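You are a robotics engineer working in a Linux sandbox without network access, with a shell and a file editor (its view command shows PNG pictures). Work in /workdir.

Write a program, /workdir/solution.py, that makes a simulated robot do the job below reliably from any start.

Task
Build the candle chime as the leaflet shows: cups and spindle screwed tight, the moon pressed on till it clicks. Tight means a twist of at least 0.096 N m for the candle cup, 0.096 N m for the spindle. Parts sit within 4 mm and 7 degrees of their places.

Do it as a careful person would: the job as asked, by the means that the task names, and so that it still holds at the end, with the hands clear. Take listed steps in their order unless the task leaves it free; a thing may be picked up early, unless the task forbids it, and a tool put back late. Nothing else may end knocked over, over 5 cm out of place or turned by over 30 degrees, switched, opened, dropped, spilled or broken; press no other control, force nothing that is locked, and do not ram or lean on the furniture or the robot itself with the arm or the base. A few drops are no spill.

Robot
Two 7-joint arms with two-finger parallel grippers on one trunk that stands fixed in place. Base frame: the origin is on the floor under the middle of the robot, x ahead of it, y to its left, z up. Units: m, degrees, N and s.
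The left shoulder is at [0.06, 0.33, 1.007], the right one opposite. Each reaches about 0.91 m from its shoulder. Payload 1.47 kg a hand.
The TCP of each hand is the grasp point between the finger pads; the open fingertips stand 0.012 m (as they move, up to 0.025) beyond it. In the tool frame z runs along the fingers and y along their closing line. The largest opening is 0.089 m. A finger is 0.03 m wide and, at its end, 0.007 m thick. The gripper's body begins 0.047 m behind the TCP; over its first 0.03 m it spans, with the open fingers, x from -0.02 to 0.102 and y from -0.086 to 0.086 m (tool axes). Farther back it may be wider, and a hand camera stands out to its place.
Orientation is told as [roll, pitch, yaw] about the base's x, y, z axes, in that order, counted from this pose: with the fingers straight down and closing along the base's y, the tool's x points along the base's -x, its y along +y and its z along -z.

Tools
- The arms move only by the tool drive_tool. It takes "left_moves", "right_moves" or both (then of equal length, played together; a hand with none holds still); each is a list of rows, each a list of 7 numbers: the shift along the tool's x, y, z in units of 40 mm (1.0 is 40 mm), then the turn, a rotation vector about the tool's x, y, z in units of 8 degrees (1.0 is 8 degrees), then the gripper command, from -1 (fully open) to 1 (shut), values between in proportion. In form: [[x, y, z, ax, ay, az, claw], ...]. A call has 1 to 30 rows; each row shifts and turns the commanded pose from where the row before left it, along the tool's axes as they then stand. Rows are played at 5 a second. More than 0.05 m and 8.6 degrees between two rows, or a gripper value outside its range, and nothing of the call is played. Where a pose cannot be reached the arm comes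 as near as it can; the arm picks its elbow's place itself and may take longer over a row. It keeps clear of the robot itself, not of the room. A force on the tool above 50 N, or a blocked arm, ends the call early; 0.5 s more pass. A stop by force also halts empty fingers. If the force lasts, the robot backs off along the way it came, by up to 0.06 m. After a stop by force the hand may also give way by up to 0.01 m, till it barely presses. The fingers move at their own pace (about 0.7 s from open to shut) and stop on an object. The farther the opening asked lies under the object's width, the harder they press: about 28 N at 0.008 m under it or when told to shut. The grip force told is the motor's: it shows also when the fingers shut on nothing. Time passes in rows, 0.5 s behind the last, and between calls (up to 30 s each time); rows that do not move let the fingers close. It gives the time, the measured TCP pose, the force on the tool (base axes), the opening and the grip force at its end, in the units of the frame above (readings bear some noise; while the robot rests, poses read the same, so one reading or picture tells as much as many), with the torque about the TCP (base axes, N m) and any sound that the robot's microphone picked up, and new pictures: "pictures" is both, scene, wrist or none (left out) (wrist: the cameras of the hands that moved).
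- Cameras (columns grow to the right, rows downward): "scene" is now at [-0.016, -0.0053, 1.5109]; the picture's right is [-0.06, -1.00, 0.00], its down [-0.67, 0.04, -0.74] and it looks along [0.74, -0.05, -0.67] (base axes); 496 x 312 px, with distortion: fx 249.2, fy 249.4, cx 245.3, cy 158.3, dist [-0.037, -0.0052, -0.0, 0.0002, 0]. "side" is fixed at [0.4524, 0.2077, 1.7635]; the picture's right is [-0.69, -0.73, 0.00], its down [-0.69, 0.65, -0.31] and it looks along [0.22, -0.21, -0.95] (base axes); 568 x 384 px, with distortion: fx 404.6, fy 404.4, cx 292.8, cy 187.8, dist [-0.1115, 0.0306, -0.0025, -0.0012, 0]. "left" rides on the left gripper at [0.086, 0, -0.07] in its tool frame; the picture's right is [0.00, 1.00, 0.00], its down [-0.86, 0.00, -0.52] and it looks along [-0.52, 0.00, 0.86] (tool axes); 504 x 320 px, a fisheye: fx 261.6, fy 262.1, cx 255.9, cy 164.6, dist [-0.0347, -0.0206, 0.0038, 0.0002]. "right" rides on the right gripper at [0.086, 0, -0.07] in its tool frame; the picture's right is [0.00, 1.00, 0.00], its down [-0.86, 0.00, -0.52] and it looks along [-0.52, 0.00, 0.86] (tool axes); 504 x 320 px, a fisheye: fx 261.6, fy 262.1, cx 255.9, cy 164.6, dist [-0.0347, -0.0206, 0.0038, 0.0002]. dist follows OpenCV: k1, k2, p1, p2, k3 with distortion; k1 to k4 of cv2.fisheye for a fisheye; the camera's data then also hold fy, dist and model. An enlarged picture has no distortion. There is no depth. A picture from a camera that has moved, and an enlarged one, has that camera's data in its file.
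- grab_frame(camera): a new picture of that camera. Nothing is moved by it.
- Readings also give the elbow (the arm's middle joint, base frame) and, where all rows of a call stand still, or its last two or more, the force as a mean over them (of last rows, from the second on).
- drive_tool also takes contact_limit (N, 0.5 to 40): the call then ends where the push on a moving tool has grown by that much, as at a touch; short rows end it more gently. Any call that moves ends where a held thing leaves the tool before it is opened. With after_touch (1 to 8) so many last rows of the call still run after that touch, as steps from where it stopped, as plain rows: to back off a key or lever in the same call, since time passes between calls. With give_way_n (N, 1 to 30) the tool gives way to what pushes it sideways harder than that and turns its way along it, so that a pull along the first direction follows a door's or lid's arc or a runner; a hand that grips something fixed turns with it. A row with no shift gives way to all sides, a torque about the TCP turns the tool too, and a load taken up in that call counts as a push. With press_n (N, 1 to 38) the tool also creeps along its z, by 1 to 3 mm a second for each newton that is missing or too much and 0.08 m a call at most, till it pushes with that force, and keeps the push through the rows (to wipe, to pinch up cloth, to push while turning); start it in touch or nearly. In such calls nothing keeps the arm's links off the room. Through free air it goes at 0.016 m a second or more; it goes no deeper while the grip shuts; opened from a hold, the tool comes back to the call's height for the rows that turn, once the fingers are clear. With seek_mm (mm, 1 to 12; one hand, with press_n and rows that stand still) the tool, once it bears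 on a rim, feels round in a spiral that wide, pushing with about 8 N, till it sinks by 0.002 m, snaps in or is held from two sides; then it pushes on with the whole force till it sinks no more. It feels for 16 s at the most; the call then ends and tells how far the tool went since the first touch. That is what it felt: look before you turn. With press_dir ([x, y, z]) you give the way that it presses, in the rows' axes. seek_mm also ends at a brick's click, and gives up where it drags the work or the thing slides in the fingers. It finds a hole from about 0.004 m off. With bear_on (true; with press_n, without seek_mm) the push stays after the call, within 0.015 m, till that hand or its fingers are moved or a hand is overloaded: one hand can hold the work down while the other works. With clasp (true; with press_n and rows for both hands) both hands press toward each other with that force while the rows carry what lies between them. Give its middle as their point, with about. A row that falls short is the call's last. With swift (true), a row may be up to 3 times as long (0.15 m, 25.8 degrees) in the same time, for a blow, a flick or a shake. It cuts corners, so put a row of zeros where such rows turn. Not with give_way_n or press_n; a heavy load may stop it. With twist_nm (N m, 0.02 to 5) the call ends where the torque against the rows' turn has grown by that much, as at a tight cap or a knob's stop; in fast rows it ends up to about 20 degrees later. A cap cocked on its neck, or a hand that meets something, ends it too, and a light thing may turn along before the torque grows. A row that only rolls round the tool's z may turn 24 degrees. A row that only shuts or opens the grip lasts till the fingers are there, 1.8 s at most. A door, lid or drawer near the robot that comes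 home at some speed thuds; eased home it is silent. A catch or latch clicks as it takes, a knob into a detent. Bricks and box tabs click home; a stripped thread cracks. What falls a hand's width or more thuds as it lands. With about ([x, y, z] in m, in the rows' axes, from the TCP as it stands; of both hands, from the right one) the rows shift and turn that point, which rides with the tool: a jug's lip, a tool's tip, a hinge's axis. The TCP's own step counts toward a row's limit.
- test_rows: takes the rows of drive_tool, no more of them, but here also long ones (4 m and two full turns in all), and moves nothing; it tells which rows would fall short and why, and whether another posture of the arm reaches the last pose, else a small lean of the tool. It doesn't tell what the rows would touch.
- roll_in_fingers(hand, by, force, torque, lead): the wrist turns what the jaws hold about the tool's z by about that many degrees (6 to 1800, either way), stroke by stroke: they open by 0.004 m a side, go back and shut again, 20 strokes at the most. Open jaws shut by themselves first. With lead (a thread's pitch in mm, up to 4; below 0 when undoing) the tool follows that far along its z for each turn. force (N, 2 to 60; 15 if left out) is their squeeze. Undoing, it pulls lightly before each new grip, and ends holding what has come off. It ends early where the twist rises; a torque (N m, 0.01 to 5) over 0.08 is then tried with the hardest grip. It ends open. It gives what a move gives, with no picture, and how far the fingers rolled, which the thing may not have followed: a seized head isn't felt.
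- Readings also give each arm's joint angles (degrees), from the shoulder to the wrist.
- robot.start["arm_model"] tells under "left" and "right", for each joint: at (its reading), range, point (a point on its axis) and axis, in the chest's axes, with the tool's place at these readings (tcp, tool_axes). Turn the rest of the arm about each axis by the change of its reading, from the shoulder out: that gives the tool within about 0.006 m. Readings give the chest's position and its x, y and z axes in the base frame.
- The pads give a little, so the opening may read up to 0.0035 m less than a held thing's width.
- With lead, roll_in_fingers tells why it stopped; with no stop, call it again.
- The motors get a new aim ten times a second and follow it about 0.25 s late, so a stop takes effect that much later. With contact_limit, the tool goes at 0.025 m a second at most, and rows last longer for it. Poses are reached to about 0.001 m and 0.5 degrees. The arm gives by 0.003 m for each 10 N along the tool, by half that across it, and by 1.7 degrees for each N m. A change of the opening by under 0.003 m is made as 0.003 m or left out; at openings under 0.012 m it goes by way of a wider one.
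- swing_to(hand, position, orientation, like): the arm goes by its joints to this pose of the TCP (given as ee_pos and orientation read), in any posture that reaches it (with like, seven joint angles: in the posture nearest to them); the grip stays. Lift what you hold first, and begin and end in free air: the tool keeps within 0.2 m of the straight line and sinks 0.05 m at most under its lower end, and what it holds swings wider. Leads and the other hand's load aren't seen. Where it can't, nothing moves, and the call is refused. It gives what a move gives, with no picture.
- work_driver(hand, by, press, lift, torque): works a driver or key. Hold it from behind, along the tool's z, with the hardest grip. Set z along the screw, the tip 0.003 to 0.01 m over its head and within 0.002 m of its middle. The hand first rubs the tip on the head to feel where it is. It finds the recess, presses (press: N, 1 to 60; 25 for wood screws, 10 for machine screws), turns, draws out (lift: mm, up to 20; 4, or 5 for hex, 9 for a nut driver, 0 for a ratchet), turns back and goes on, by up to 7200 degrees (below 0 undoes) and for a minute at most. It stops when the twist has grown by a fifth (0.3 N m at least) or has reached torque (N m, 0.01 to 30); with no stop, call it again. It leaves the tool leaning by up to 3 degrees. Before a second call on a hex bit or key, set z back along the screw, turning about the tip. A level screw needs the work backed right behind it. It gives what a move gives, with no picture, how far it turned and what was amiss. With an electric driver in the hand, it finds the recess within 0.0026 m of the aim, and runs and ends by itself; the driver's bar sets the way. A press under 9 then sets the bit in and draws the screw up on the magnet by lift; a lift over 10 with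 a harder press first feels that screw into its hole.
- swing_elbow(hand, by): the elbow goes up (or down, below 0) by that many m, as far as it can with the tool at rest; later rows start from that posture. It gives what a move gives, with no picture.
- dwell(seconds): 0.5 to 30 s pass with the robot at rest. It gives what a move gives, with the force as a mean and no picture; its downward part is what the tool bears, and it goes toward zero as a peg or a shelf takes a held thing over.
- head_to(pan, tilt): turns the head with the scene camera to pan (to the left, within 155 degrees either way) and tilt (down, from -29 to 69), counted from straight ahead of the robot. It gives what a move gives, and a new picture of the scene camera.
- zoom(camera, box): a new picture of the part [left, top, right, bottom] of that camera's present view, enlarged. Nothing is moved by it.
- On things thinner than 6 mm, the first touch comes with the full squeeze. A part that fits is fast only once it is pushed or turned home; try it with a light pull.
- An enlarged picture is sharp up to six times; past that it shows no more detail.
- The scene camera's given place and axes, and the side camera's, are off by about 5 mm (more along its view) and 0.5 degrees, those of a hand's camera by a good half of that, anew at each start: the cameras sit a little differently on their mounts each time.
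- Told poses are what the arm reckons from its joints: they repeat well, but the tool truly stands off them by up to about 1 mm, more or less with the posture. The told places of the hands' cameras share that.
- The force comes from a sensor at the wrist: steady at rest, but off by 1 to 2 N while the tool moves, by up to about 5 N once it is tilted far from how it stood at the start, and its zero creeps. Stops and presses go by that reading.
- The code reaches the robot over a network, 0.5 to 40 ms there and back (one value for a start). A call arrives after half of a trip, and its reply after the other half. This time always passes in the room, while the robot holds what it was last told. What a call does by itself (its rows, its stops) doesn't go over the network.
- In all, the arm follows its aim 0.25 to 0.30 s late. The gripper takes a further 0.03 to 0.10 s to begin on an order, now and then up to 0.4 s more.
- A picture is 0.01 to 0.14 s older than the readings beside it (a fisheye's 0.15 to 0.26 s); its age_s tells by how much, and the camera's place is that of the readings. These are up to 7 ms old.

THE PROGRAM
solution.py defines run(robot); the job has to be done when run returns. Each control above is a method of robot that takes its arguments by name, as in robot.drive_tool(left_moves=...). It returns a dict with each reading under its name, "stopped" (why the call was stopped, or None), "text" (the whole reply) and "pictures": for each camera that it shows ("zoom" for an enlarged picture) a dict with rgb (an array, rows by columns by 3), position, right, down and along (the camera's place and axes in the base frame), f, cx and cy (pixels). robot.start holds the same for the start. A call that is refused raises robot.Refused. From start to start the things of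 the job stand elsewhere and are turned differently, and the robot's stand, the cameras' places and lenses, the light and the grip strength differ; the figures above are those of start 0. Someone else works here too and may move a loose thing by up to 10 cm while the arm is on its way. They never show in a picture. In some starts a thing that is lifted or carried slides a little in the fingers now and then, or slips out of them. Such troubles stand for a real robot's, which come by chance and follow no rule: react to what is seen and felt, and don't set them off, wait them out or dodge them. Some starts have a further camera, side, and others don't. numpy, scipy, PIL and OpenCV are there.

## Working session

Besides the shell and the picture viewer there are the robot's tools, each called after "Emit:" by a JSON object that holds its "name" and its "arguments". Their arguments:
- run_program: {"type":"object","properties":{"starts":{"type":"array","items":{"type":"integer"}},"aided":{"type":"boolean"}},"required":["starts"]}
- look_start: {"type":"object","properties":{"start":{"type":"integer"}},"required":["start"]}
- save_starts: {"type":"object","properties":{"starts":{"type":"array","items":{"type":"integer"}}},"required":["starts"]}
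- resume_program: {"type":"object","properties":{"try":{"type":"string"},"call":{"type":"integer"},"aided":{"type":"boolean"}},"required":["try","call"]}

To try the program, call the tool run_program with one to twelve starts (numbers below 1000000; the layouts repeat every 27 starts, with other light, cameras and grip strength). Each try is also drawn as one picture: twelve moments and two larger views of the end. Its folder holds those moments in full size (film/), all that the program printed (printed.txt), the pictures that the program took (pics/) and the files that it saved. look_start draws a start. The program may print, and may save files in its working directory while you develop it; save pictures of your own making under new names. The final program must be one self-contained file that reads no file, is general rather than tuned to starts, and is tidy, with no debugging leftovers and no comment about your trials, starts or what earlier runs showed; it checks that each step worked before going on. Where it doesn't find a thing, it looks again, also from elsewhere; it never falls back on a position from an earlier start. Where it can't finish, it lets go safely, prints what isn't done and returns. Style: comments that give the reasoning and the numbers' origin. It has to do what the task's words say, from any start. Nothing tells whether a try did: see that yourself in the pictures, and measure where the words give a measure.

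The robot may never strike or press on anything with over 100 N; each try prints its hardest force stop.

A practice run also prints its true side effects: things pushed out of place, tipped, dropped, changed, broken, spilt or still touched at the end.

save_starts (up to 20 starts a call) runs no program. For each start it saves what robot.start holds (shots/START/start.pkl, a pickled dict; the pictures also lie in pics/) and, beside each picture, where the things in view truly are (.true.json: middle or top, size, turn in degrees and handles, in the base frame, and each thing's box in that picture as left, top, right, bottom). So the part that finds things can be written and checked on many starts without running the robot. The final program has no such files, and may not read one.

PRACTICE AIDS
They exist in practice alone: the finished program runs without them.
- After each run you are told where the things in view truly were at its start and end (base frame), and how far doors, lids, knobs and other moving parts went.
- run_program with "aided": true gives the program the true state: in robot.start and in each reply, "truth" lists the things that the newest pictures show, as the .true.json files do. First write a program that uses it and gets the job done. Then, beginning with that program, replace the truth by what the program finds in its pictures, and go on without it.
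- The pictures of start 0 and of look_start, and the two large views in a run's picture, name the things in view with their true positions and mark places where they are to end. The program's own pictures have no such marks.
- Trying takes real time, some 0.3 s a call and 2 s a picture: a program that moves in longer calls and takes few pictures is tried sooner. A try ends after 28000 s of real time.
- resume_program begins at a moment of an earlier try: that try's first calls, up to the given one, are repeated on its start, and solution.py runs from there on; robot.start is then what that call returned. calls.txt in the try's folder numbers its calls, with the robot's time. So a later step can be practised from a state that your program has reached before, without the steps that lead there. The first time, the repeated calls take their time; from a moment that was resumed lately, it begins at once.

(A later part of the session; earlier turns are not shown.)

```bash
cd /workdir && wc -l src/*.py && cat sub.py && cat build.sh && cat src/a_geometry.py src/b_kit.py
```

```text
   231 src/a_geometry.py
   147 src/b_kit.py
   454 src/c_vision.py
   361 src/d_arm.py
   326 src/e_world.py
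   223 src/f_plan.py
   710 src/g_job.py
  2452 total
def sub(p, *pairs):
    if isinstance(pairs[0], str): pairs=list(zip(pairs[::2], pairs[1::2]))
    s=open(p).read()
    for a,b in pairs:
        assert s.count(a)==1, (p, a, s.count(a))
        s=s.replace(a,b)
    open(p,'w').write(s)
def between(p, a, b, new):
    s=open(p).read(); i=s.index(a); j=s.index(b,i) if b else len(s)
    open(p,'w').write(s[:i]+new+s[j:])
b,c,d,e,f,g=('src/'+n+'.py' for n in ('b_kit','c_vision','d_arm','e_world','f_plan','g_job'))
#!/bin/bash
# build.sh [experiment file]: prog.py = the program + harness; solution.py = that + the experiment, or the program alone
cd /workdir; cat src/[a-z]_*.py dev.py > prog.py
cat src/[a-z]_*.py | grep -v '^ *note(' > final.py
if [ -n "$1" ]; then cat prog.py "$1" > solution.py; else cp final.py solution.py; fi
"""Builds the candle chime of the leaflet with two arms.

The program knows the kit's shapes but no places. It finds every part by
matching its outline to the cameras' pictures, searches a grip that is free
both where the part lies and where it goes, and measures part and seat together
with both hand cameras just before each joint is made. Joints are made under a
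force limit and checked afterwards.

Lengths are in m (shapes in mm), angles in degrees unless said otherwise. Poses
are 4 x 4 matrices in the robot's base frame; most functions take stacks of them.
"""
import itertools
from dataclasses import dataclass
from functools import cached_property, partial

import cv2
import numpy as np
from scipy.sparse.csgraph import dijkstra
from scipy.spatial import KDTree
from scipy.spatial.transform import Rotation

MM = 0.001
DEG = np.pi / 180
UP = np.array([0.0, 0.0, 1.0])
FORBIDDEN = 10      # a cost from here up marks what must not be done
RANDOM = np.random.default_rng(0)


class Trouble(Exception):
    """A step did not work; the message says what was seen or felt."""


# ------------------------------------------------------------------ geometry

def pose(position=(0, 0, 0), rotation=np.eye(3)):
    position = np.asarray(position, float)
    T = np.zeros(np.broadcast_shapes(position.shape[:-1], rotation.shape[:-2]) + (4, 4))
    T[..., :3, :3], T[..., :3, 3], T[..., 3, 3] = rotation, position, 1
    return T


def vector(x=0, y=0, z=0):
    return np.stack(np.broadcast_arrays(x, y, z), -1).astype(float)


def spin(rotvec):
    """Rotation matrices of rotation vectors (radians)."""
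    return Rotation.from_rotvec(rotvec.reshape(-1, 3)).as_matrix().reshape(rotvec.shape + (3,))


def turn(x=0, y=0, z=0):
    """The pose that turns about the fixed x, y and z axes, in that order."""
    return pose(rotation=spin(vector(z=z) * DEG) @ spin(vector(y=y) * DEG) @ spin(vector(x=x) * DEG))


def move(x=0, y=0, z=0):
    return pose(vector(x, y, z))


def shift(x):
    """The pose of a correction: a translation and a rotation vector."""
    return pose(x[..., :3], spin(x[..., 3:]))


def inverse(T):
    R = np.swapaxes(T[..., :3, :3], -1, -2)
    return pose(-(R @ T[..., :3, 3:])[..., 0], R)


def apply(T, points):
    return points @ np.swapaxes(T[..., :3, :3], -1, -2) + T[..., None, :3, 3]


def dot(a, b):
    return (a * b).sum(-1)


def length(v):
    return np.sqrt(dot(v, v))


def unit(v):
    return v / (length(v)[..., None] + 1e-12)


def angle(a, b):
    return np.arccos(np.clip(dot(unit(a), unit(b)), -1, 1)) / DEG


def angle_about(axis, a, b):
    """The signed angle from a to b, both at right angles to the axis."""
    return np.arctan2(dot(np.cross(a, b), axis), dot(a, b)) / DEG


def bearing(v):
    return np.arctan2(v[..., 1], v[..., 0]) / DEG


def wrap(degrees, period=360):
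    return (degrees + period / 2) % period - period / 2


def rotvec(T):
    return Rotation.from_matrix(T[..., :3, :3]).as_rotvec()


def apart(A, B):
    """Distance and angle between poses."""
    cosine = ((A[..., :3, :3] * B[..., :3, :3]).sum((-1, -2)) - 1) / 2
    return length(A[..., :3, 3] - B[..., :3, 3]), np.arccos(np.clip(cosine, -1, 1)) / DEG


def line(A, B, step, degrees=8.0):
    """Evenly spaced poses from just after A to B."""
    distance, twist = apart(A, B)
    count = max(1, int(np.ceil(max(distance / step, twist / degrees) - 1e-6)))
    t = np.arange(1, count + 1)[:, None] / count
    return pose(A[:3, 3] + t * (B[:3, 3] - A[:3, 3]), A[:3, :3] @ spin(t * rotvec(inverse(A) @ B)))


def thinned(points, cell):
    """One of the points in each cube; the cubes' size may differ from point to point."""
    cell = np.broadcast_to(cell, len(points))
    index = np.floor(points / cell[:, None]).astype(np.int64) @ [1, 1 << 14, 1 << 28]
    return points[np.unique(index + ((cell * 1e4).astype(np.int64) << 44), return_index=True)[1]]


def grid(*axes):
    return np.stack(np.meshgrid(*axes, indexing="ij"), -1).reshape(-1, len(axes))


def around(middle, half):
    """The middles of the faces of a box."""
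    return middle + np.vstack([np.eye(3), -np.eye(3)]) * half


def search(cost, low, high, first=1500, batch=250, rounds=8, keep=25, seeds=()):
    """Minimises cost(rows of parameters, bar) in a box by a small evolution strategy.

    The costs here have many valleys and hard walls, so it starts from random
    samples and then varies the best, at step sizes from coarse to fine. A cost
    need not be worked out exactly once it is known to lie above the bar.
    Gives the best parameters and their cost.
    """
    low, high = np.array(low, float), np.array(high, float)
    best = np.vstack([RANDOM.uniform(low, high, (first, len(low))), *seeds])
    costs = cost(best, np.inf)
    for _ in range(rounds):
        order = np.argsort(costs)[:keep]
        best, costs = best[order], costs[order]
        size = 10 ** RANDOM.uniform(-2.3, -0.5, (batch, 1)) * (RANDOM.random((batch, len(low))) < 0.6)
        parents = best[(RANDOM.random(batch) ** 2 * len(best)).astype(int)]
        trial = np.clip(parents + size * (high - low) * RANDOM.normal(size=size.shape), low, high)
        best, costs = np.vstack([best, trial]), np.r_[costs, cost(trial, costs[-1])]
    return best[costs.argmin()], costs.min()


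# -------------------------------------------------------------------- shapes
# A solid is a "loft": a stack of closed rings with equally many corners, in mm.

def lathe(profile, at=(0, 0), sides=36):
    """A round solid from its (radius, height) profile."""
    a = np.arange(sides) * 2 * np.pi / sides
    return np.array([vector(at[0] + r * np.cos(a), at[1] + r * np.sin(a), z) for r, z in profile])


def prism(profile, at=(0, 0)):
    """A solid with rectangular rings from its (half length, half width, height) profile."""
    corners = np.array([(1, 1), (-1, 1), (-1, -1), (1, -1)])
    return np.array([vector(*(at + corners * (x, y)).T, z) for x, y, z in profile])


def square(profile):
    return prism([(half, half, z) for half, z in profile])


def box(x, y, bottom, top, at=(0, 0)):
    return prism([(0, 0, bottom), (x, y, bottom), (x, y, top), (0, 0, top)], at)


def plate(outline, thickness, middle):
    """A flat solid in the x-z plane whose whole outline is seen from its middle."""
    x, z = np.transpose(outline)
    return np.array([vector(middle[0] + k * (x - middle[0]), side * thickness / 2, middle[1] + k * (z - middle[1]))
                     for k, side in ((0, -1), (1, -1), (1, 1), (0, 1))])


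def turned(loft, **angles):
    return loft @ turn(**angles)[:3, :3].T


class Mesh:
    """Solids as triangles (for hiding), edges (for outlines) and a skin of points (for clearance)."""

    def __init__(self, *lofts):
        self.lofts = lofts
        triangles, edges, skin = [], [], []
        for loft in lofts:
            rings = loft * MM
            ahead = np.roll(rings, -1, 1)
            a, b, c, d = rings[:-1], ahead[:-1], ahead[1:], rings[1:]
            normal = np.cross(c - a, d - b)
            if dot(normal, a + b + c + d - 4 * rings.mean((0, 1))).sum() < 0:
                normal, b, d = -normal, d, b
            normal = unit(normal)
            triangles += [np.stack(corners, 2).reshape(-1, 3, 3) for corners in ((a, b, c), (a, c, d))]
            edges.append(np.stack([rings[1:-1], ahead[1:-1], normal[:-1], normal[1:]], 2).reshape(-1, 4, 3))
            edges.append(np.stack([rings[:-1], rings[1:], np.roll(normal, 1, 1), normal], 2).reshape(-1, 4, 3))
            for p, q, r, s in np.stack([a, b, c, d], 2).reshape(-1, 4, 3):
                u, v = (np.linspace(0, 1, 2 + int(max(length(e), length(f)) / (1.5 * MM)))[:, None]
                        for e, f in ((q - p, r - s), (s - p, r - q)))
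                skin.append(((1 - v[:, None]) * (p + u * (q - p)) + v[:, None] * (s + u * (r - s))).reshape(-1, 3))
        triangles = np.concatenate(triangles)
        self.triangles = triangles[length(np.cross(*np.diff(triangles, axis=1).swapaxes(0, 1))) > 1e-12]
        self.skin = thinned(np.concatenate(skin), 2 * MM)
        self.middle = (self.skin.min(0) + self.skin.max(0)) / 2
        self.radius = length(self.skin - self.middle).max()

        # Every edge between two differently facing faces is cut into pieces of 1 mm at most.
        start, end, left, right = np.concatenate(edges).swapaxes(0, 1)
        pieces = np.ceil(length(end - start) / MM - 1e-6).astype(int) * (dot(left, right) < 0.9999)
        i = np.repeat(np.arange(len(pieces)), pieces)
        self.along = (end - start)[i] / pieces[i, None]
        self.points = start[i] + self.along * (np.arange(len(i)) - (np.cumsum(pieces) - pieces)[i] + 0.5)[:, None]
        self.left, self.right = left[i], right[i]
        self.sharp = dot(self.left, self.right) < np.cos(30 * DEG)

    def edges_from(self, eye):
        """The pieces that show as lines from the eye: the silhouette and sharp edges in front."""
        left, right = dot(self.left, eye - self.points) > 0, dot(self.right, eye - self.points) > 0
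        return np.flatnonzero((left != right) | (self.sharp & left))


# ------------------------------------------------------------------- the kit
# Sizes are in mm, measured on close pictures of the parts. A part's frame has
# its origin in the middle of its underside and z up, as it sits in the chime.

@dataclass(frozen=True)
class Grip:
    """A stretch of a part, along z, that the pads may close on (mm)."""
    low: float
    high: float
    width: float
    flat: bool = False      # two faces across the part's y; else a round stretch
    at: float = 0           # where a round stretch's axis lies along the part's x
    seats: bool = True      # not so if the stretch has to pass through the seat

    def points(self, mesh):
        """Where the pads can bear, seen along their closing line."""
        if not self.flat:
            return vector(self.at, 0, np.linspace(self.low, self.high, 40)) * MM
        x, y, z = mesh.skin.T / MM
        return mesh.skin[(abs(y - self.width / 2) < 0.3) & (z >= self.low) & (z <= self.high)] * (1, 0, 1)


@dataclass(eq=False)
class Kind:
    name: str
    colour: str
    mesh: Mesh
    period: float = 0       # it looks the same after this turn about z; 0 if round
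    grips: tuple = ()       # a thread is tightened by the first
    depth: float = 0        # mm from first meeting its seat to sitting home
    short: float = 0        # mm of that which a thread or a catch holds back
    play: tuple = ()        # of the joint: mm sideways, degrees of tilt, degrees of spin
    lies: tuple = ((0, 0),)  # its ways to rest on a table: (spin, tilt) pairs
    holder: Mesh = None     # what it first stands on or in, in the part's frame
    raised: float = 0       # mm that this holder keeps it over the mat
    sunk: float = 0         # mm that it must rise to be out of this holder

    @property
    def spins_freely(self):
        return bool(self.play) and self.play[2] > 5


def base_mesh():
    rounded = [(82 + 2 * np.cos(a), 6 + 2 * np.sin(a)) for a in np.linspace(0, np.pi / 2, 5)]
    studs = [lathe([(2.6, 8), (2.6, 15), (2, 16), (0, 16)], at, 18) for at in STUDS]
    socket = square([(13, 8), (13, 29), (12, 30), (7.85, 30), (6.35, 28.5), (6.35, 8), (0, 8)])
    return Mesh(lathe([(0, 0), (83, 0), (84, 1), *rounded, (0, 8)], sides=120), socket, *studs)


def column_mesh():
    rings = [corner for z in (30, 36, 101.5, 107.5) for corner in ((7.5, z - 2), (8.2, z), (7.5, z + 2))]
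    return Mesh(square([(0, 0), (6, 0), (6, 24), (0, 24)]),
                lathe([(0, 24), (7.5, 24), *rings, (7.5, 113.6), (11, 116.6), (11, 119.6), (0, 119.6)]),
                square([(5, 119.6), (5, 122.7), (4, 124), (0, 124)]),
                lathe([(2.8, 124), (2.8, 133.8), (2.2, 135), (0, 135)], sides=18))


def bar_mesh():
    posts = [lathe([(5, 4.5), (5, 22), (1.9, 22), (1.9, 31.6), (0.6, 34), (0, 34)], (x, 0), 24) for x in (-52, 52)]
    return Mesh(prism([(5.3, 5.3, 0), (62, 10, 0), (62, 10, 4.5), (5.3, 5.3, 4.5), (5.3, 5.3, 0)]), *posts)


def carrier_mesh():
    eye = lathe([(2.2, 0), (6.5, 0), (6.5, 10), (3.3, 10), (2.2, 8.8), (2.2, 0)], (78, 0), 24)
    spokes = [turned(solid, z=a) for a in EYES for solid in (eye, box(32.5, 4, 0, 2, (39.5, 0)))]
    return Mesh(lathe([(2.65, 0), (8, 0), (8, 16), (2.65, 16), (2.65, 0)]), *spokes)


def striker_mesh():
    a, r = np.arange(10) * 36 * DEG, np.tile([15, 7.3], 5)
    return Mesh(lathe([(0, 0), (1.75, 0), (1.75, 63), (6, 63), (6, 66), (1.75, 66), (1.75, 75), (0, 75)], sides=24),
                plate(np.c_[r * np.sin(a), 80.6 + r * np.cos(a)], 2, (0, 80.6)))


def vane_mesh():
    blade = plate([(7, -2.1), (50, -11.1), (54, -7.9), (54, 7.9), (50, 11.1), (7, 2.1)], 1, (30, 0))
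    blades = [turned(turned(blade, x=112) + (0, 0, 5.5), z=a) for a in range(0, 360, 45)]
    return Mesh(lathe([(2.65, 0), (8, 0), (8, 21), (2.65, 21), (2.65, 0)]), *blades)


def moon_mesh():
    # The crescent is a disc less a smaller one; its opening faces 30 degrees over +x.
    back, hollow = (np.exp(1j * DEG * np.linspace(30 + horn, 390 - horn, 25)) for horn in (42, 60))
    back, hollow = 28j + 14 * back, 28j + 4.8 * np.exp(30j * DEG) + 10.15 * hollow
    crescent = np.stack([vector(rim.real, y, rim.imag)
                         for rim, y in ((back, -1.15), (back, 1.15), (hollow, 1.15), (hollow, -1.15))], 1)
    return Mesh(lathe([(0, 12), (2.5, 12), (2.5, 1), (3.4, 0), (7, 0), (7, 12.1), (2, 15), (0, 15)]), crescent)


STUDS = np.array([(1, 1), (1, -1), (-1, 1), (-1, -1)]) * 60 / np.sqrt(2)
EYES = (90, 210, 330)
PEG = Mesh(lathe([(0, -12), (7, -12), (7, 0), (2.2, 0), (2.2, 12), (0, 12)]))

BASE = Kind("base", "brass", base_mesh(), period=90)
CUP = Kind("cup", "brass",
           Mesh(lathe([(0, 9), (2.7, 9), (2.7, 1), (3.7, 0), (9.5, 0), (9.5, 9.5), (14.5, 11.5), (14.5, 13),
                       (10.55, 13), (10.55, 31), (7.9, 31), (6.65, 29.6), (6.65, 13), (0, 13)])),
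           grips=(Grip(14, 31, 21), Grip(0, 9.5, 19)), depth=8, short=3, play=(0.2, 0.5, 0),
           lies=((0, 0), (0, 102.5), (0, 180)))
COLUMN = Kind("column", "brass", column_mesh(), period=90,
              grips=(Grip(40, 98, 15),), depth=22, play=(0.2, 0.8, 1.5), lies=((0, 0), (0, 87.6)),
              holder=Mesh(square([(0, -2), (17, -2), (17, 17), (7, 17), (7, 0), (0, 0)])), raised=2, sunk=17)
BAR = Kind("bell bar", "brass", bar_mesh(), period=180,
           grips=(Grip(0, 4.5, 20, flat=True), Grip(5.5, 22, 10, at=52), Grip(5.5, 22, 10, at=-52)),
           depth=15.4, play=(0.3, 0.5, 2), lies=((0, 0), (0, 90), (0, 163)),
           holder=Mesh(*[box(4, 15, -10, 0, (x, 0)) for x in (-40, 40)]), raised=10)
SPINDLE = Kind("spindle", "brass",
               Mesh(lathe([(0, 12), (2.9, 12), (2.9, 1), (3.9, 0), (12, 0), (12, 15), (4.85, 19), (4.85, 72),
                           (2.43, 72), (2.43, 119.6), (0.8, 122), (0, 122)])),
               grips=(Grip(0, 15, 24), Grip(21, 72, 9.7)), depth=10.9, short=6.5,
               play=(0.2, 0.3, 0), lies=((0, 0), (0, 95.2)), holder=Mesh(lathe([(2.2, 0), (2.2, 10), (0, 10)])))
CANDLE = Kind("candle", "wax",
              Mesh(lathe([(0, 0), (6.15, 0), (6.15, 88), (2, 95), (0.5, 95), (0.5, 100), (0, 100)])),
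              grips=(Grip(0, 88, 12.3),), depth=18, play=(0.4, 2, 0), lies=((0, 0), (0, 90)), raised=2, sunk=17)
BELL = Kind("bell", "silver",
            Mesh(lathe([(2.5, 16), (2.5, 15.3), (8, 14.8), (13.4, 12.4), (15, 10.9), (16, 8.9), (16.3, 5.8), (16.3, 0),
                        (17.8, 0), (17.8, 5.85), (17.45, 9.3), (16.25, 11.7), (14.4, 13.6), (8.26, 16.4), (2.5, 16.9),
                        (2.5, 16)])),
            grips=(Grip(0, 9, 35.5),), depth=27.2, play=(0.5, 2, 0), lies=((0, 0), (0, 20), (0, 180)))
CARRIER = Kind("star carrier", "brass", carrier_mesh(), period=120,
               grips=(Grip(2, 16, 16),), depth=50, play=(0.2, 0.8, 10), lies=((0, 0), (0, 180)),
               holder=PEG, raised=12, sunk=16)
STRIKER = Kind("striker", "silver", striker_mesh(), period=180,
               grips=(Grip(70, 96, 2, flat=True), Grip(0, 62, 3.5, seats=False)), depth=63,
               play=(0.4, 1.5, 10), lies=((0, 86),), raised=4, sunk=63)
VANE = Kind("vane wheel", "brass", vane_mesh(), period=45,
            grips=(Grip(7, 21, 16),), depth=34, play=(0.2, 0.8, 10), lies=((0, 0), (0, 165)),
            holder=PEG, raised=12, sunk=21)
MOON = Kind("moon", "silver", moon_mesh(), period=360,
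            grips=(Grip(0, 12, 14), Grip(17, 42, 2.3, flat=True)), depth=9.3, short=1, play=(0.2, 1, 10),
            lies=((15, 95.7), (165, 95.7), (0, 0)))

# Candles and strikers first stand in rows in wooden stands: kind and place along the stand.
RACK = Kind("candle rack", "wood", Mesh(box(91, 16, 0, 19)), period=180)
BLOCK = Kind("striker block", "wood", Mesh(prism([(0, 0, 0), (72, 12, 0), (72, 12, 66), (71, 11, 67), (0, 0, 67)])),
             period=180)
SLOTS = {BLOCK: (STRIKER, (-60, 0, 60)), RACK: (CANDLE, (-75, -25, 25, 75))}

# How many there are of each; in the order of the search, large before small, since a small part fits into a large one.
COUNTS = {VANE: 1, CARRIER: 1, BAR: 1, COLUMN: 1, SPINDLE: 1, CANDLE: 4, STRIKER: 3, CUP: 4, BELL: 2, MOON: 1}

# The kit lies on a board with a green mat; the tray's origin is in the middle of the mat's top.
MAT_HEIGHT, TRAY_HALF = 9 * MM, np.array([164, 379]) * MM
TRAY = Kind("tray", "mat", Mesh(prism([(164, 379, -9), (164, 379, -1), (158, 373, -1), (158, 373, 0), (156, 371, 0)])))
PLATE = (84 * MM, 8 * MM)   # the base plate's radius and height
```

```bash
cd /workdir && cat src/e_world.py
```

```text
# --------------------------------------------------------------------- world

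SEEN = 0.3      # the least share of a thing's outline on edges for it to count as there; a mirroring bell gives 0.4
CLEARLY_SEEN = 0.5      # a true fit gives 0.6 to 0.9, a part's pose that is some mm off 0.45 at most
POSE_ERROR = leeway(0.5, 0.08)  # how far a tool stands off its told pose: up to 1 mm, by the robot's description


class World:
    """The robot, and all that it knows of the table."""

    def __init__(self, robot):
        self.robot, self.arms = robot, [Arm(robot, "left"), Arm(robot, "right")]
        self.head_stand = camera_pose(robot.start["pictures"]["scene"])
        self.head = Camera(robot, "scene", self.head_stand)
        self.base, self.tray, self.table = None, None, 0.0
        self.built, self.loose, self.stands, self.clutter = [], [], [], np.zeros((0, 3))
        self.surveyed, self.refuted = False, []

    def other(self, arm):
        return self.arms[arm is self.arms[0]]

    @property
    def things(self):
        return [thing for thing in (self.base, *self.built, *self.stands, *self.loose) if thing]

    def ground(self, points):
        """The height of table, mat or base plate under the points.

        The leaflet stands behind the tray and walls may stand beside it: there the ground counts as rising steeply.
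        """
        height = np.full(points.shape[:-1], self.table)
        if self.tray:
            beyond = abs(apply(inverse(self.tray.pose), points)[..., :2]) - TRAY_HALF
            height += MAT_HEIGHT * (beyond < 0).all(-1)
            behind = (beyond[..., 0] - 0.03) * (points[..., 0] > self.tray.pose[0, 3])
            beside = np.minimum(beyond[..., 1] - 0.2, abs(points[..., 1]) - 0.52)
            height += 7 * np.maximum(behind, 0) + 20 * np.maximum(beside, 0)
        if self.base:
            height += PLATE[1] * (length(points[..., :2] - self.base.pose[:2, 3]) < PLATE[0])
        return height

    def space(self, places, arm=None, without=(), extra=()):
        """The obstacles round the places; with an arm named, the other arm is one of them."""
        things = [thing for thing in (self.tray, *self.things) if thing and thing not in without]
        points = [self.clutter, *extra, *(thing.skin for thing in things)]
        if arm:
            other = self.other(arm)
            points.append(filling(other.bodies(other.aim, other.width)))
        return Space(self.ground, np.concatenate(points), places)

    def screens(self):
        """The hands' triangles."""
        boxes = solids([(arm.told, hand_boxes(arm.width)) for arm in self.arms])
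        return apply(boxes[:, None], CUBE).reshape(-1, 3, 3)

    def shoot(self, arm, points, stand=None):
        """A picture of the points from the arm's camera or, with no arm, from the head's."""
        if arm is None:
            return self.head.shoot(Link(self.head_stand), points, self.screens())
        return arm.camera.shoot(stand or Link(arm.told), points, self.screens())

    def travel(self, arm, goal, rest=SETTLE):
        """Takes the tool to the goal through free air. If the other arm bars the way, that goes home first."""
        other = self.other(arm)
        for count in (60, 120, 120, 240):
            if arm.flipped and self.drive(arm, arm.home, count, 0):
                arm.swing_home()
            distance, twist = apart(arm.told, goal)
            if distance < 1.5 * MM and twist < 1:
                return
            if self.drive(arm, goal, count, rest) and not arm.flipped:
                return
            note(self.robot, 'no way', arm.name, count, arm.reading['stopped'])
            if count > 60 and not other.plan and apart(other.aim, other.home)[0] > 0.01:
                self.drive(other, other.home, count, 0)
        raise Trouble(f"the {arm.name} hand finds no free way")

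    def drive(self, arm, goal, count, rest):
        """Searches a way among so many poses and follows it; tells whether the tool got to the goal."""
        corners = arm.route(goal, self.space([arm.aim[:3, 3], goal[:3, 3]], arm), count)
        if corners is None:
            return False
        arm.trail = np.array([arm.aim, *corners])
        # A row that stands still at each corner lets the arm catch up.
        poses, done = np.array([T for a, b in itertools.pairwise(arm.trail) for T in (a, *line(a, b, *ROW))]), 1
        while done < len(poses):
            leg = poses[done:done + arm.leg(poses[done:])]
            done += len(leg)
            if not arm.play(leg, rest * (done == len(poses))):
                arm.back_out(poses[:done])
                return False
            arm.raise_elbow()
        arm.aim = arm.told
        return True

    def viewpoint(self, arm, target, space, wish, near=0.03):
        """A free tool pose whose camera sees the target, as the wish (a cost of tool pose and eye) likes best."""
        def tool(rows):
            heading, lean, tilt, down, aside, distance = rows.T
            T = tool_axes(heading, lean) @ turn(x=tilt)
            eye = target - (T @ turn(x=aside, y=-down))[:, :3, 2] * distance[:, None]
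            return pose(eye - T[:, :3, :3] @ arm.camera.pose[:3, 3]) @ T, eye

        def cost(rows, bar):
            T, eye = tool(rows)
            distance, twist = apart(T, arm.aim)
            strain = arm.strain(T)
            total = wish(T, eye) + strain ** 2 + 100 * np.maximum(strain - 0.9, 0) + distance + twist / 200
            total += (np.maximum(rows[:, 3] - 25, 0) / 10) ** 2
            open_ = total < min(bar, 15)
            gap = space.clearance(arm, T[open_], arm.width)
            total[open_] += np.maximum(25 * MM - gap, 0) / MM + space.blocked(eye[open_], target, near) / 3
            return total + 100 * ~open_

        # The camera looks 31 degrees off the tool's z; the fingertips show at 40, so under 25 they are out of the way.
        rows, value = search(cost, (-180, -60, -60, 12, -25, 0.13), (180, 80, 60, 40, 25, 0.5))
        if value > 15:
            raise Trouble(f"the {arm.name} camera finds no view")
        return tool(rows[None])[0][0]

    def go_home(self, arm):
        self.travel(arm, arm.home, rest=0)

    def find_base(self):
        """Finds the base's round plate with the head camera, at whatever height its size tells."""
        for pan in (0, 25, -25):
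            self.head_stand = camera_pose(self.robot.head_to(pan=pan, tilt=47)["pictures"]["scene"])
            spots = grid(np.arange(0.4, 1, 0.008), np.arange(-0.5, 0.5, 0.008), np.arange(0.6, 0.95, 0.03))
            view = self.shoot(None, spots[::97])
            pieces = view.outline(BASE.mesh, pose(spots.mean(0)), None, 50)
            scores = [view.agreement(BASE.mesh, pieces, pose(some), 2).mean(1) for some in np.array_split(spots, 50)]
            base = Thing(BASE, [Link(pose(spots[np.concatenate(scores).argmax()]))])
            adjust([base], [view], {base.links[0]: leeway(50)})
            view = self.shoot(None, around(base.middle, 0.11))
            adjust([base], [view], {base.links[0]: leeway(50)}, width=8)
            scan_spin(base, [view], 45)
            if adjust([base], [view], {base.links[0]: leeway(20, (0, 0, 5))})[0][0] > 0.4:
                self.base, self.table = base, base.pose[2, 3] - MAT_HEIGHT
                base.links[0].accept()
                return
        raise Trouble("the chime's base is not to be seen")

    def calibrate_hand(self, arm):
        """Finds where the hand's camera truly sits from where it sees the open fingers, and gives views of the base."""
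        base, views = self.base, []
        ahead = bearing(base.middle - arm.shoulder)
        for heading, lean in ((-100, 35), (0, 20), (100, 10)):
            axes = tool_axes(ahead + heading * np.sign(ahead), lean)

            def wish(T, eye):
                return apart(T, axes)[1] / 10 + 20 * length(eye - base.middle)

            self.travel(arm, self.viewpoint(arm, base.middle, self.space([base.middle], arm), wish, near=0.2))
            views.append(self.shoot(arm, around(base.middle, 0.105)))
            if len(views) == 1:
                fingers = Thing(None, [Link(arm.told)], OPEN_FINGERS)
                tips = apply(arm.told, around(0, (0.02, 0.055, 0.015)))
                view = arm.camera.shoot(Link(arm.told), tips, np.zeros((0, 3, 3)))
                if locate(fingers, [view], leeway(10)) < 0.25:
                    raise Trouble(f"the {arm.name} camera does not see its fingers")
                arm.camera.mount.nominal = inverse(fingers.pose) @ arm.told @ arm.camera.mount.pose
                views[0].update()
                locate(base, views, leeway(30, (0, 0, 1)))
        self.go_home(arm)
        return views

    def calibrate(self):
        """Finds base and tray, and with them how the three cameras truly sit on their mounts."""
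        self.find_base()
        base, seen_by_head = self.base, self.base.pose
        # Till the table has been looked at, all that is up to 0.15 m over it counts as taken.
        self.clutter = base.middle + grid(np.arange(-0.2, 0.3, 0.02), np.arange(-0.5, 0.5, 0.02), [0.15])
        views = [view for arm in self.arms for view in self.calibrate_hand(arm)]
        # Only with the right mounts do views from a differently turned hand agree on the base.
        leeways = {base.links[0]: leeway(5, (0, 0, 2)), **{arm.camera.mount: leeway(0.5, 0.4) for arm in self.arms},
                   **{view.links[0]: POSE_ERROR for view in views}}
        if adjust([base], views, leeways, width=10)[0][0] < 0.4:
            raise Trouble("the cameras do not agree on the base")
        for link in leeways:
            link.accept()
        self.table = base.pose[2, 3] - MAT_HEIGHT
        self.head.mount.nominal = inverse(self.head_stand) @ base.pose @ inverse(seen_by_head) @ self.head_stand

    def overview(self):
        """Pictures of the tray and the table round it: three from the head, and two from above with each hand."""
        middle = (self.tray or self.base).pose[:3, 3]
        for arm in self.arms:
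            self.go_home(arm)
        views = [self.shoot(None, around(middle + (-0.02, y, 0), (0.22, 0.1, 0))) for y in (0.26, 0, -0.26)]
        for arm in self.arms:
            for y in (0.35, 0.12):
                # A little elsewhere each time, so that what was hidden once comes into view.
                y += RANDOM.uniform(-0.08, 0.04) * bool(self.tray)
                target = middle + (-0.01, np.sign(arm.shoulder[1]) * y, 0)

                # From this height and lean the table's depth just fits between the fingers and the picture's top.
                def wish(T, eye):
                    return 40 * length(eye - target - 0.48 * UP) + apart(T, tool_axes(0, 18))[1] / 8

                self.travel(arm, self.viewpoint(arm, target, self.space([target], arm), wish, near=0.2))
                views.append(self.shoot(arm, around(target, (0.21, 0.17, 0))))
            self.go_home(arm)
        return views

    def spots(self, step):
        """Places on the ground where a part may lie: the tray, and the table in front and beside."""
        x, y = TRAY_HALF
        spots = grid(np.arange(-x - 0.06, x + 0.02, step), np.arange(-y - 0.16, y + 0.16, step), [0])
        spots = apply(self.tray.pose, spots)
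        spots[:, 2] = self.ground(spots)
        return spots

    def find_tray(self, views):
        """Finds the tray under the base; learns by it the head camera's mount and how each camera sees colours."""
        by_hands = [view for view in views if self.head.mount not in view.links]
        tray = Thing(TRAY, [Link(pose(self.base.pose[:3, 3]))])
        if locate(tray, by_hands, leeway((120, 120, 0), (0, 0, 5)), [self.base]) < 0.4:
            raise Trouble("the tray is not to be seen")
        adjust([tray, self.base], views, {tray.links[0]: leeway((3, 3, 0), (0, 0, 0.5)), self.head.mount: leeway(10, 1),
                                          **{view.links[0]: POSE_ERROR for view in by_hands}}, width=8)
        self.tray = tray
        spots = self.spots(0.01)
        for camera in (self.head, *(arm.camera for arm in self.arms)):
            own = [view for view in views if camera.mount in view.links]
            for name, height in (("table", 0), ("mat", MAT_HEIGHT), ("brass", MAT_HEIGHT + PLATE[1])):
                points = spots[abs(spots[:, 2] - self.table - height) < MM]
                seen = [sample(view.chroma, view.pixels(points))[view.shows(view.pixels(points))] for view in own]
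                camera.palette[name] = np.median(np.concatenate(seen), 0)
            # The kit's other colours are measured against its brass, so that a colour cast drops out.
            brass = camera.palette["brass"]
            camera.palette.update(silver=brass - (0.19, 0.58), wood=brass - (0.02, 0.38), wax=brass - (-0.1, 1.11))

    def take_stock(self, views):
        """Finds all that is not built in. What is still seen where it was needs no search."""
        def there(thing):
            others = [other for other in self.things if other is not thing]
            return likeness(thing.kind, thing.pose[None], views, 2 * MM, others)[0] > LIKELY

        def explain(thing):
            for view in views:
                view.explain(thing.triangles)

        def found(thing, among):
            among.append(thing)
            explain(thing)

        spots, first = self.spots(0.004), not self.stands
        moved = [stand for stand in self.stands if stand.kind and not there(stand)]
        self.stands = [stand for stand in self.stands if stand not in moved]
        # What stands in a holder or a slot stays there, and goes where that goes.
        gone = [SLOTS[stand.kind][0] for stand in moved]
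        self.loose = [thing for thing in self.loose if (thing.kind not in gone if thing.sunk else there(thing))]
        for view in views:
            view.explain(view.screens_of([thing for thing in self.things if thing.kind not in SLOTS]))
        for kind, (held_kind, slots) in SLOTS.items():
            stand = next((stand for stand in self.stands if stand.kind is kind), None)
            if stand is None:
                stand = seek(kind, views, spots[spots[:, 2] > self.table], self.things)
                if stand is None:
                    raise Trouble(f"the {kind.name} is not to be seen")
                self.stands.append(stand)
            for x in slots:
                thing = Thing(held_kind, [Link(stand.pose @ move(x * MM, 0, held_kind.raised * MM))])
                thing.sunk = held_kind.sunk
                if any(length(other.middle - thing.middle) < 0.01 for other in self.loose):
                    continue
                if held_kind.period:
                    scan_spin(thing, views, held_kind.period / 2, [stand])
                # A star goes by its outline alone, since it mirrors the wood.
                share = adjust([thing], views, {thing.links[0]: slack(thing, 1)}, 2, self.things)[0][0]
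                if share > 0.5 and (held_kind is STRIKER or there(thing)):
                    found(thing, self.loose)
            explain(stand)
        if not first:
            # Behind the tray stands the leaflet, whose drawings would pass for fallen parts.
            behind = self.tray.pose @ pose((TRAY_HALF[0] + 0.03, -0.6, 0), np.diag((0.5, 1.2, MM)))
            for view in views:
                view.explain(apply(behind, CUBE))
        for kind, count in COUNTS.items():
            for _ in range(count - sum(thing.kind is kind for thing in self.things)):
                thing = seek(kind, views, spots, self.things, self.refuted, fallen=not first)
                if thing is None:
                    break
                found(thing, self.loose)
                T = thing.pose
                raised = T[2, 3] - self.ground(T[None, :3, 3])[0]
                if kind.holder and angle(T[:3, 2], UP) < 20 and raised > (kind.raised - 4) * MM:
                    thing.sunk = kind.sunk
                    if not any(stand.mesh is kind.holder for stand in self.stands):
                        found(Thing(None, [Link(T)], kind.holder), self.stands)

        # What is left that is neither table nor mat, such as a cloth, counts as a heap 60 mm high.
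        spots = self.spots(0.008) + 0.025 * UP
        pixels = [view.pixels(spots) for view in views]
        seen = sum(sample(view.free, p) for view, p in zip(views, pixels))
        odd = sum(sample(view.free * (1 - view.paint["table"] - view.paint["wood"] - view.paint["mat"]), p)
                  for view, p in zip(views, pixels))
        spots = spots[(odd > np.maximum(1.5, 0.7 * seen)) & (spots[:, 0] > self.tray.pose[0, 3] - TRAY_HALF[0])]
        self.clutter = np.concatenate([spots + height * UP for height in (-0.015, 0, 0.015, 0.03)])

    def follow_tray(self, views):
        """Tray and base stand loose too: each may have been pushed a little, or moved by 10 cm with all on it."""
        base, tray, near = self.base, Thing(TRAY, [Link(self.tray.pose)]), leeway((4, 4, 0), (0, 0, 3))
        elsewhere = locate(tray, views, leeway((110, 110, 0), (0, 0, 5)), self.things)
        if elsewhere > locate(self.tray, views, near / 2, self.things) + 0.1:
            for thing in (base, *self.stands, *self.loose):
                thing.links[0].nominal = tray.pose @ inverse(self.tray.pose) @ thing.links[0].nominal
            self.tray = tray
        if locate(base, views, near, self.built) < SEEN:
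            locate(base, views, leeway((110, 110, 0)))
            scan_spin(base, views, 45, self.built)
            if locate(base, views, near, self.built) < SEEN:
                raise Trouble("the base is not to be seen")

    def survey(self):
        """Looks over the whole table, unless nothing unforeseen has happened since the last time."""
        if self.surveyed:
            return
        views = self.overview()
        if self.tray is None:
            self.find_tray(views)
        self.follow_tray(views)
        self.take_stock(views)
        self.surveyed = True
```

```bash
cd /workdir && cat src/f_plan.py
```

```text
# ------------------------------------------------------------------ planning

HOVER = 15 * MM         # over the top of a seat, while the part's place in the fingers is still unsure


@dataclass
class Plan:
    """How one arm holds a part along a path."""
    arm: Arm
    grip: Grip
    centre: np.ndarray      # of where the pads bear, in the part's frame
    hold: np.ndarray        # the tool's pose in the part's frame
    opening: float          # mm, to reach round the part and to let go of it
    path: np.ndarray        # the part's poses, from where it is taken to where it is let go
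    cost: float

    @property
    def tools(self):
        """The tool's poses along the path, and stood off from both its ends."""
        tools = self.path @ self.hold
        return np.concatenate([tools, tools[[0, -1]] @ move(z=-STAND_OFF)])


def shortfall(value, least, wanted, weight=1):
    """A cost: 0 from the wanted value up, the weight at the least, and steep and forbidding below that."""
    short = np.maximum(wanted - value, 0) / (wanted - least)
    return np.where(short > 1, FORBIDDEN * np.minimum(short, 8), weight * short ** 2)


def plan_hold(arm, kind, grip, leans, path_of, space, rival=None):
    """The best way for the arm to hold the part by this grip, leaned within a range, along one of the paths.

    path_of(rows of three numbers from 0 to 1) gives stacks of the part's poses and a cost for each.
    The rival, a Space in the part's frame, is the other hand while that holds the part too.
    """
    points, tip = grip.points(kind.mesh), fingertip(grip.width) * MM
    skin = thinned(kind.mesh.skin, kind.mesh.radius / 20 + MM)
    backs = move(z=-STAND_OFF * np.array([0.25, 0.6, 1]))

    def decode(rows):
        heading, lean, x, z, pad_x, pad_z, margin = rows.T[:7]
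        heading = 180 * (abs(heading) > 90) if grip.flat else heading
        hold = move(x, 0, z) @ tool_axes(heading, lean) @ move(-pad_x, 0, -pad_z)
        # The pads are 30 by 37 mm, less 1.5 mm for errors. The length that they bear on steadies the part.
        x, _, z = np.moveaxis(apply(inverse(hold), points), -1, 0)
        bears = np.clip(np.min([15 * MM - abs(x), tip - z, z - tip + 37 * MM], 0) / (1.5 * MM) - 0.5, 0, 1) + 1e-9
        centre = bears @ points / bears.sum(1, keepdims=True)
        steady = np.sqrt(12 * dot(bears, length(points - centre[:, None]) ** 2) / (bears.sum(1) + 0.5))
        return centre, steady, hold, grip.width + 2 * margin, *path_of(rows[:, 7:])

    def cost(rows, bar):
        centre, steady, hold, opening, path, total = decode(rows)
        whole = length(np.ptp(points, axis=0))
        total = total + shortfall(steady, min(5 * MM, 0.35 * whole), min(22 * MM, 0.9 * whole), 2)
        # Friction alone bears the weight's torque about the closing line.
        tools = path @ hold[:, None]
        overhang = (path[:, 0, :3, :3] @ (kind.mesh.middle * UP - centre)[..., None])[..., 0]
        total += (dot(np.cross(UP, tools[:, 0, :3, 1]), overhang) / 0.02) ** 2
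        # Also wanted: 7 mm between each open finger and the part, little lean, and an easy posture.
        total += shortfall(rows[:, 6], 2, 7, 0.7) + 0.3 * (wrap(rows[:, 1], 180) / 60) ** 2
        total += 0.3 * (apart(tools, arm.home)[1] / 120).mean(1) ** 2
        ends = tools[:, [0, -1]]
        tools = np.concatenate([tools, (ends[:, :, None] @ backs).reshape(len(rows), -1, 4, 4)], 1)
        total += shortfall(-arm.strain(tools).max(1), -0.9, 0, 2)

        def fits(i):
            """The part must not stand out of the gripped width near the pads."""
            return shortfall(gaps(hold[i], hand_boxes(grip.width + 5), skin).min(1), 1.2 * MM, 2.3 * MM)

        def passes(back, i):
            return shortfall(gaps(hold[i] @ back, hand_boxes(opening[i]), skin).min(1), MM, 2 * MM, 0.3)

        def clears_rival(back, width, i):
            gap = gaps(hold[i] @ back, hand_boxes(width[i]), rival.points) - rival.radii
            return shortfall(gap.min(1), MM, 6 * MM)

        def clears(poses, width, wanted, i):
            return shortfall(space.clearance(arm, poses[i], width[i]), MM, wanted, 0.5)

        # The dearer checks come last, and only for the rows that may still win.
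        shut = np.full(len(rows), grip.width)
        meetings = ((np.eye(4), shut), (np.eye(4), opening), (backs[1], opening)) if rival else ()
        checks = [fits, *(partial(clears_rival, *each) for each in meetings),
                  *(partial(passes, back) for back in backs),
                  *(partial(clears, poses, shut, 5 * MM) for poses in ends.swapaxes(0, 1)),
                  *(partial(clears, poses, opening, 6 * MM) for poses in tools.swapaxes(0, 1))]
        for check in checks:
            i = total < min(bar, np.sort(total)[:100][-1] + FORBIDDEN)
            total[i] += check(i) if i.any() else 0
            total[~i] += FORBIDDEN
        return total

    (x_low, _, z_low), (x_high, _, z_high) = points.min(0), points.max(0)
    rows, value = search(cost, (-180, leans[0], x_low, z_low, -14 * MM, tip - 30 * MM, 2.5, 0, 0, 0),
                         (180, leans[1], x_high, z_high, 14 * MM, tip, 8, 1, 1, 1), first=2000, batch=200, rounds=12)
    centre, _, hold, opening, path, _ = decode(rows[None])
    return Plan(arm, grip, centre[0], hold[0], max(opening[0], 13), path[0], value)


def best_plan(arms, thing, grips, path_of, space, rival=None):
    """The best plan of any arm, grip and lean, likeliest first; None if none is allowed."""
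    best, arms = None, sorted(arms, key=lambda arm: length(thing.middle - arm.shoulder))
    # Leans count from the part's own top, so one that lies upside down is reached half a turn further round.
    start = path_of(np.zeros((1, 3)))[0][0, 0]
    ranges = np.array(((-10, 40), (40, 95), (-75, -10))) + 180 * (start[2, 2] < -0.5)
    for leans, grip, arm in itertools.product(ranges, grips, arms):
        plan = plan_hold(arm, thing.kind, grip, leans, path_of, space, rival)
        if plan.cost < (best.cost if best else FORBIDDEN):
            best = plan
        if best and best.cost < 1.5:
            break
    return best


def lifting(thing):
    """The path that lifts the thing out of where it is."""
    start = thing.pose
    path = pose(np.outer((0, 0.5, 1), start[:3, 2] if thing.sunk else UP) * (thing.sunk * MM + HOVER)) @ start
    return lambda u: (np.repeat(path[None], len(u), 0), np.zeros(len(u)))


def lowering(seat):
    """Paths that lower a part into the seat, turned in any way that looks the same."""
    kind, period = seat.kind, seat.kind.period

    def path_of(u):
        spins = 360 * u[:, 0] - 180
        if 0 < period < 360:
            spins = period * np.floor(spins / period)
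        # A part that has no such way may go on turned all the same, at the price of turning it right later.
        price = np.minimum(abs(spins) / 5, 1 + abs(spins) / 180) * (period == 360)
        # Where the hand can't follow it all the way, a part may be let go a little early; it then slides home.
        early = u[:, 1] * min(0.3 * kind.depth, 6) * (not kind.short)
        heights = vector(kind.depth + HOVER / MM, (kind.depth + kind.short) / 2 + early, kind.short + early)
        return seat.home @ turn(z=spins[:, None]) @ move(z=heights * MM), price + early / 4
    return path_of


def carrying(thing, seat):
    """Paths that lift the thing and lower it into the seat."""
    def path_of(u):
        (up, _), (down, cost) = lifting(thing)(u), lowering(seat)(u)
        return np.concatenate([up, down], 1), cost
    return path_of


def twisting(thing, degrees):
    """Paths that turn the thing about its axis: by the degrees, or by as much of them as the arm can in one stroke."""
    def path_of(u):
        sweep = np.sign(degrees) * np.minimum(abs(degrees), 30 + 130 * u[:, 0])
        return thing.pose @ turn(z=np.outer(sweep, np.linspace(0, 1, 7))), 4 - 4 * abs(sweep) / min(abs(degrees), 160)
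    return path_of


def ease(arm, tools, opening, space, wanted):
    """What it costs the arm to be at each tool pose, and stood off from it, with the wanted gap to everything."""
    total = 0.3 * (apart(tools, arm.home)[1] / 120) ** 2
    for T in (tools, tools @ move(z=-STAND_OFF)):
        total += shortfall(-arm.strain(T), -0.9, 0, 2)
        i = total < 3 * FORBIDDEN
        total[i] += shortfall(space.clearance(arm, T[i], opening, laden=False), wanted / 4, wanted)
    return total


def rival_of(plan):
    """The hand of a plan, shut, open and on its way back, in the part's frame."""
    hands = [(plan.hold @ move(z=-back), hand_boxes(width))
             for back, width in ((0, plan.grip.width), (0, plan.opening), (0.02, plan.opening))]
    return Space(None, filling(hands, 3 * MM), [plan.centre])


def meeting(plans, kind, middle, space):
    """Where in the air, over the table near its middle, two hands can both hold the part; None if nowhere."""
    def part(rows):
        return pose(rows[:, :3]) @ turn(*rows[:, 3:].T) @ pose(-kind.mesh.middle)

    def cost(rows, _):
        # Low, so that a slip is no long fall; and each arm on its own side, so that the forearms don't cross.
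        total = 3 * (rows[:, 2] - middle[2]) + shortfall(space.room(rows[:, :3]) - kind.mesh.radius, 0.01, 0.04)
        spread = sum(np.sign(plan.arm.shoulder[1]) * plan.arm.links(part(rows) @ plan.hold)[1][:, 1] for plan in plans)
        total += shortfall(spread, 0.2, 0.4)
        return total + sum(ease(plan.arm, part(rows) @ plan.hold, plan.opening, space, 0.03) for plan in plans)

    rows, value = search(cost, np.r_[middle + (-0.13, -0.3, 0.08), -180, -90, -180],
                         np.r_[middle + (0.05, 0.3, 0.35), 180, 90, 180], first=5000, rounds=14)
    return part(rows[None])[0] if value < FORBIDDEN else None


def plan_nudge(arm, thing, space):
    """The straight push with shut fingertips that gives the thing the most room: cost, first and last tool pose."""
    skin, tip = thing.skin[::len(thing.mesh.skin) // 40], fingertip(0) * MM
    floor = space.ground(thing.middle[None])[0]
    corners = vector(*grid((-15, 15), (-7.5, 7.5)).T) * MM

    def decode(rows):
        way, back, far, heading, lean, tilt = rows.T
        ahead, axes = turn(z=way)[:, :3, 0], tool_axes(heading, lean) @ turn(x=tilt)
        tips = thing.middle - ahead * back[:, None]
        tips[:, 2] = floor + HOVER / 2 - apply(axes, corners)[..., 2].min(1)
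        return pose(tips) @ axes @ move(z=-tip), ahead, far[:, None] * ahead

    def cost(rows, _):
        start, ahead, push = decode(rows)
        gap = gaps(move(z=-HOVER / 2) @ start, hand_boxes(0), skin).min(1)
        moved = push - ahead * gap[:, None]
        # What counts is room over the thing, where the hand's body will be; and to push with the fingers' broad side.
        goal = thing.middle + moved
        total = shortfall(gap, 2 * MM, 5 * MM) + shortfall(space.room(goal + 0.06 * UP), 0.02, 0.12, 6)
        total += 2 * arm.strain(pose(goal) @ tool_axes(0, 0)) + dot(start[:, :3, 0], ahead) ** 2
        shares = np.linspace(0, 1, 5)
        total += np.max([ease(arm, pose(share * push) @ start, 0, space, 6 * MM) for share in shares], 0)
        room = np.min([space.room(skin + share * moved[:, None]).min(1) for share in shares], 0)
        total += FORBIDDEN * (room < min(space.room(skin).min() - MM, 5 * MM))
        # It must end well on the ground that it lies on, and no nearer the table's edge, whose place is not known.
        uneven = (abs(space.ground(goal[:, None] + around(0, thing.mesh.radius)) - floor) > MM).any(1)
        return total + FORBIDDEN * (uneven | (goal[:, 0] < min(thing.middle[0], arm.home[0, 3])))

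    rows, value = search(cost, (-180, 0.01, 0.03, -180, -20, -30), (180, 0.02 + thing.mesh.radius, 0.1, 180, 45, 30),
                         first=3000, rounds=12)
    start, _, push = decode(rows[None])
    return value, start[0], pose(push[0]) @ start[0]
```

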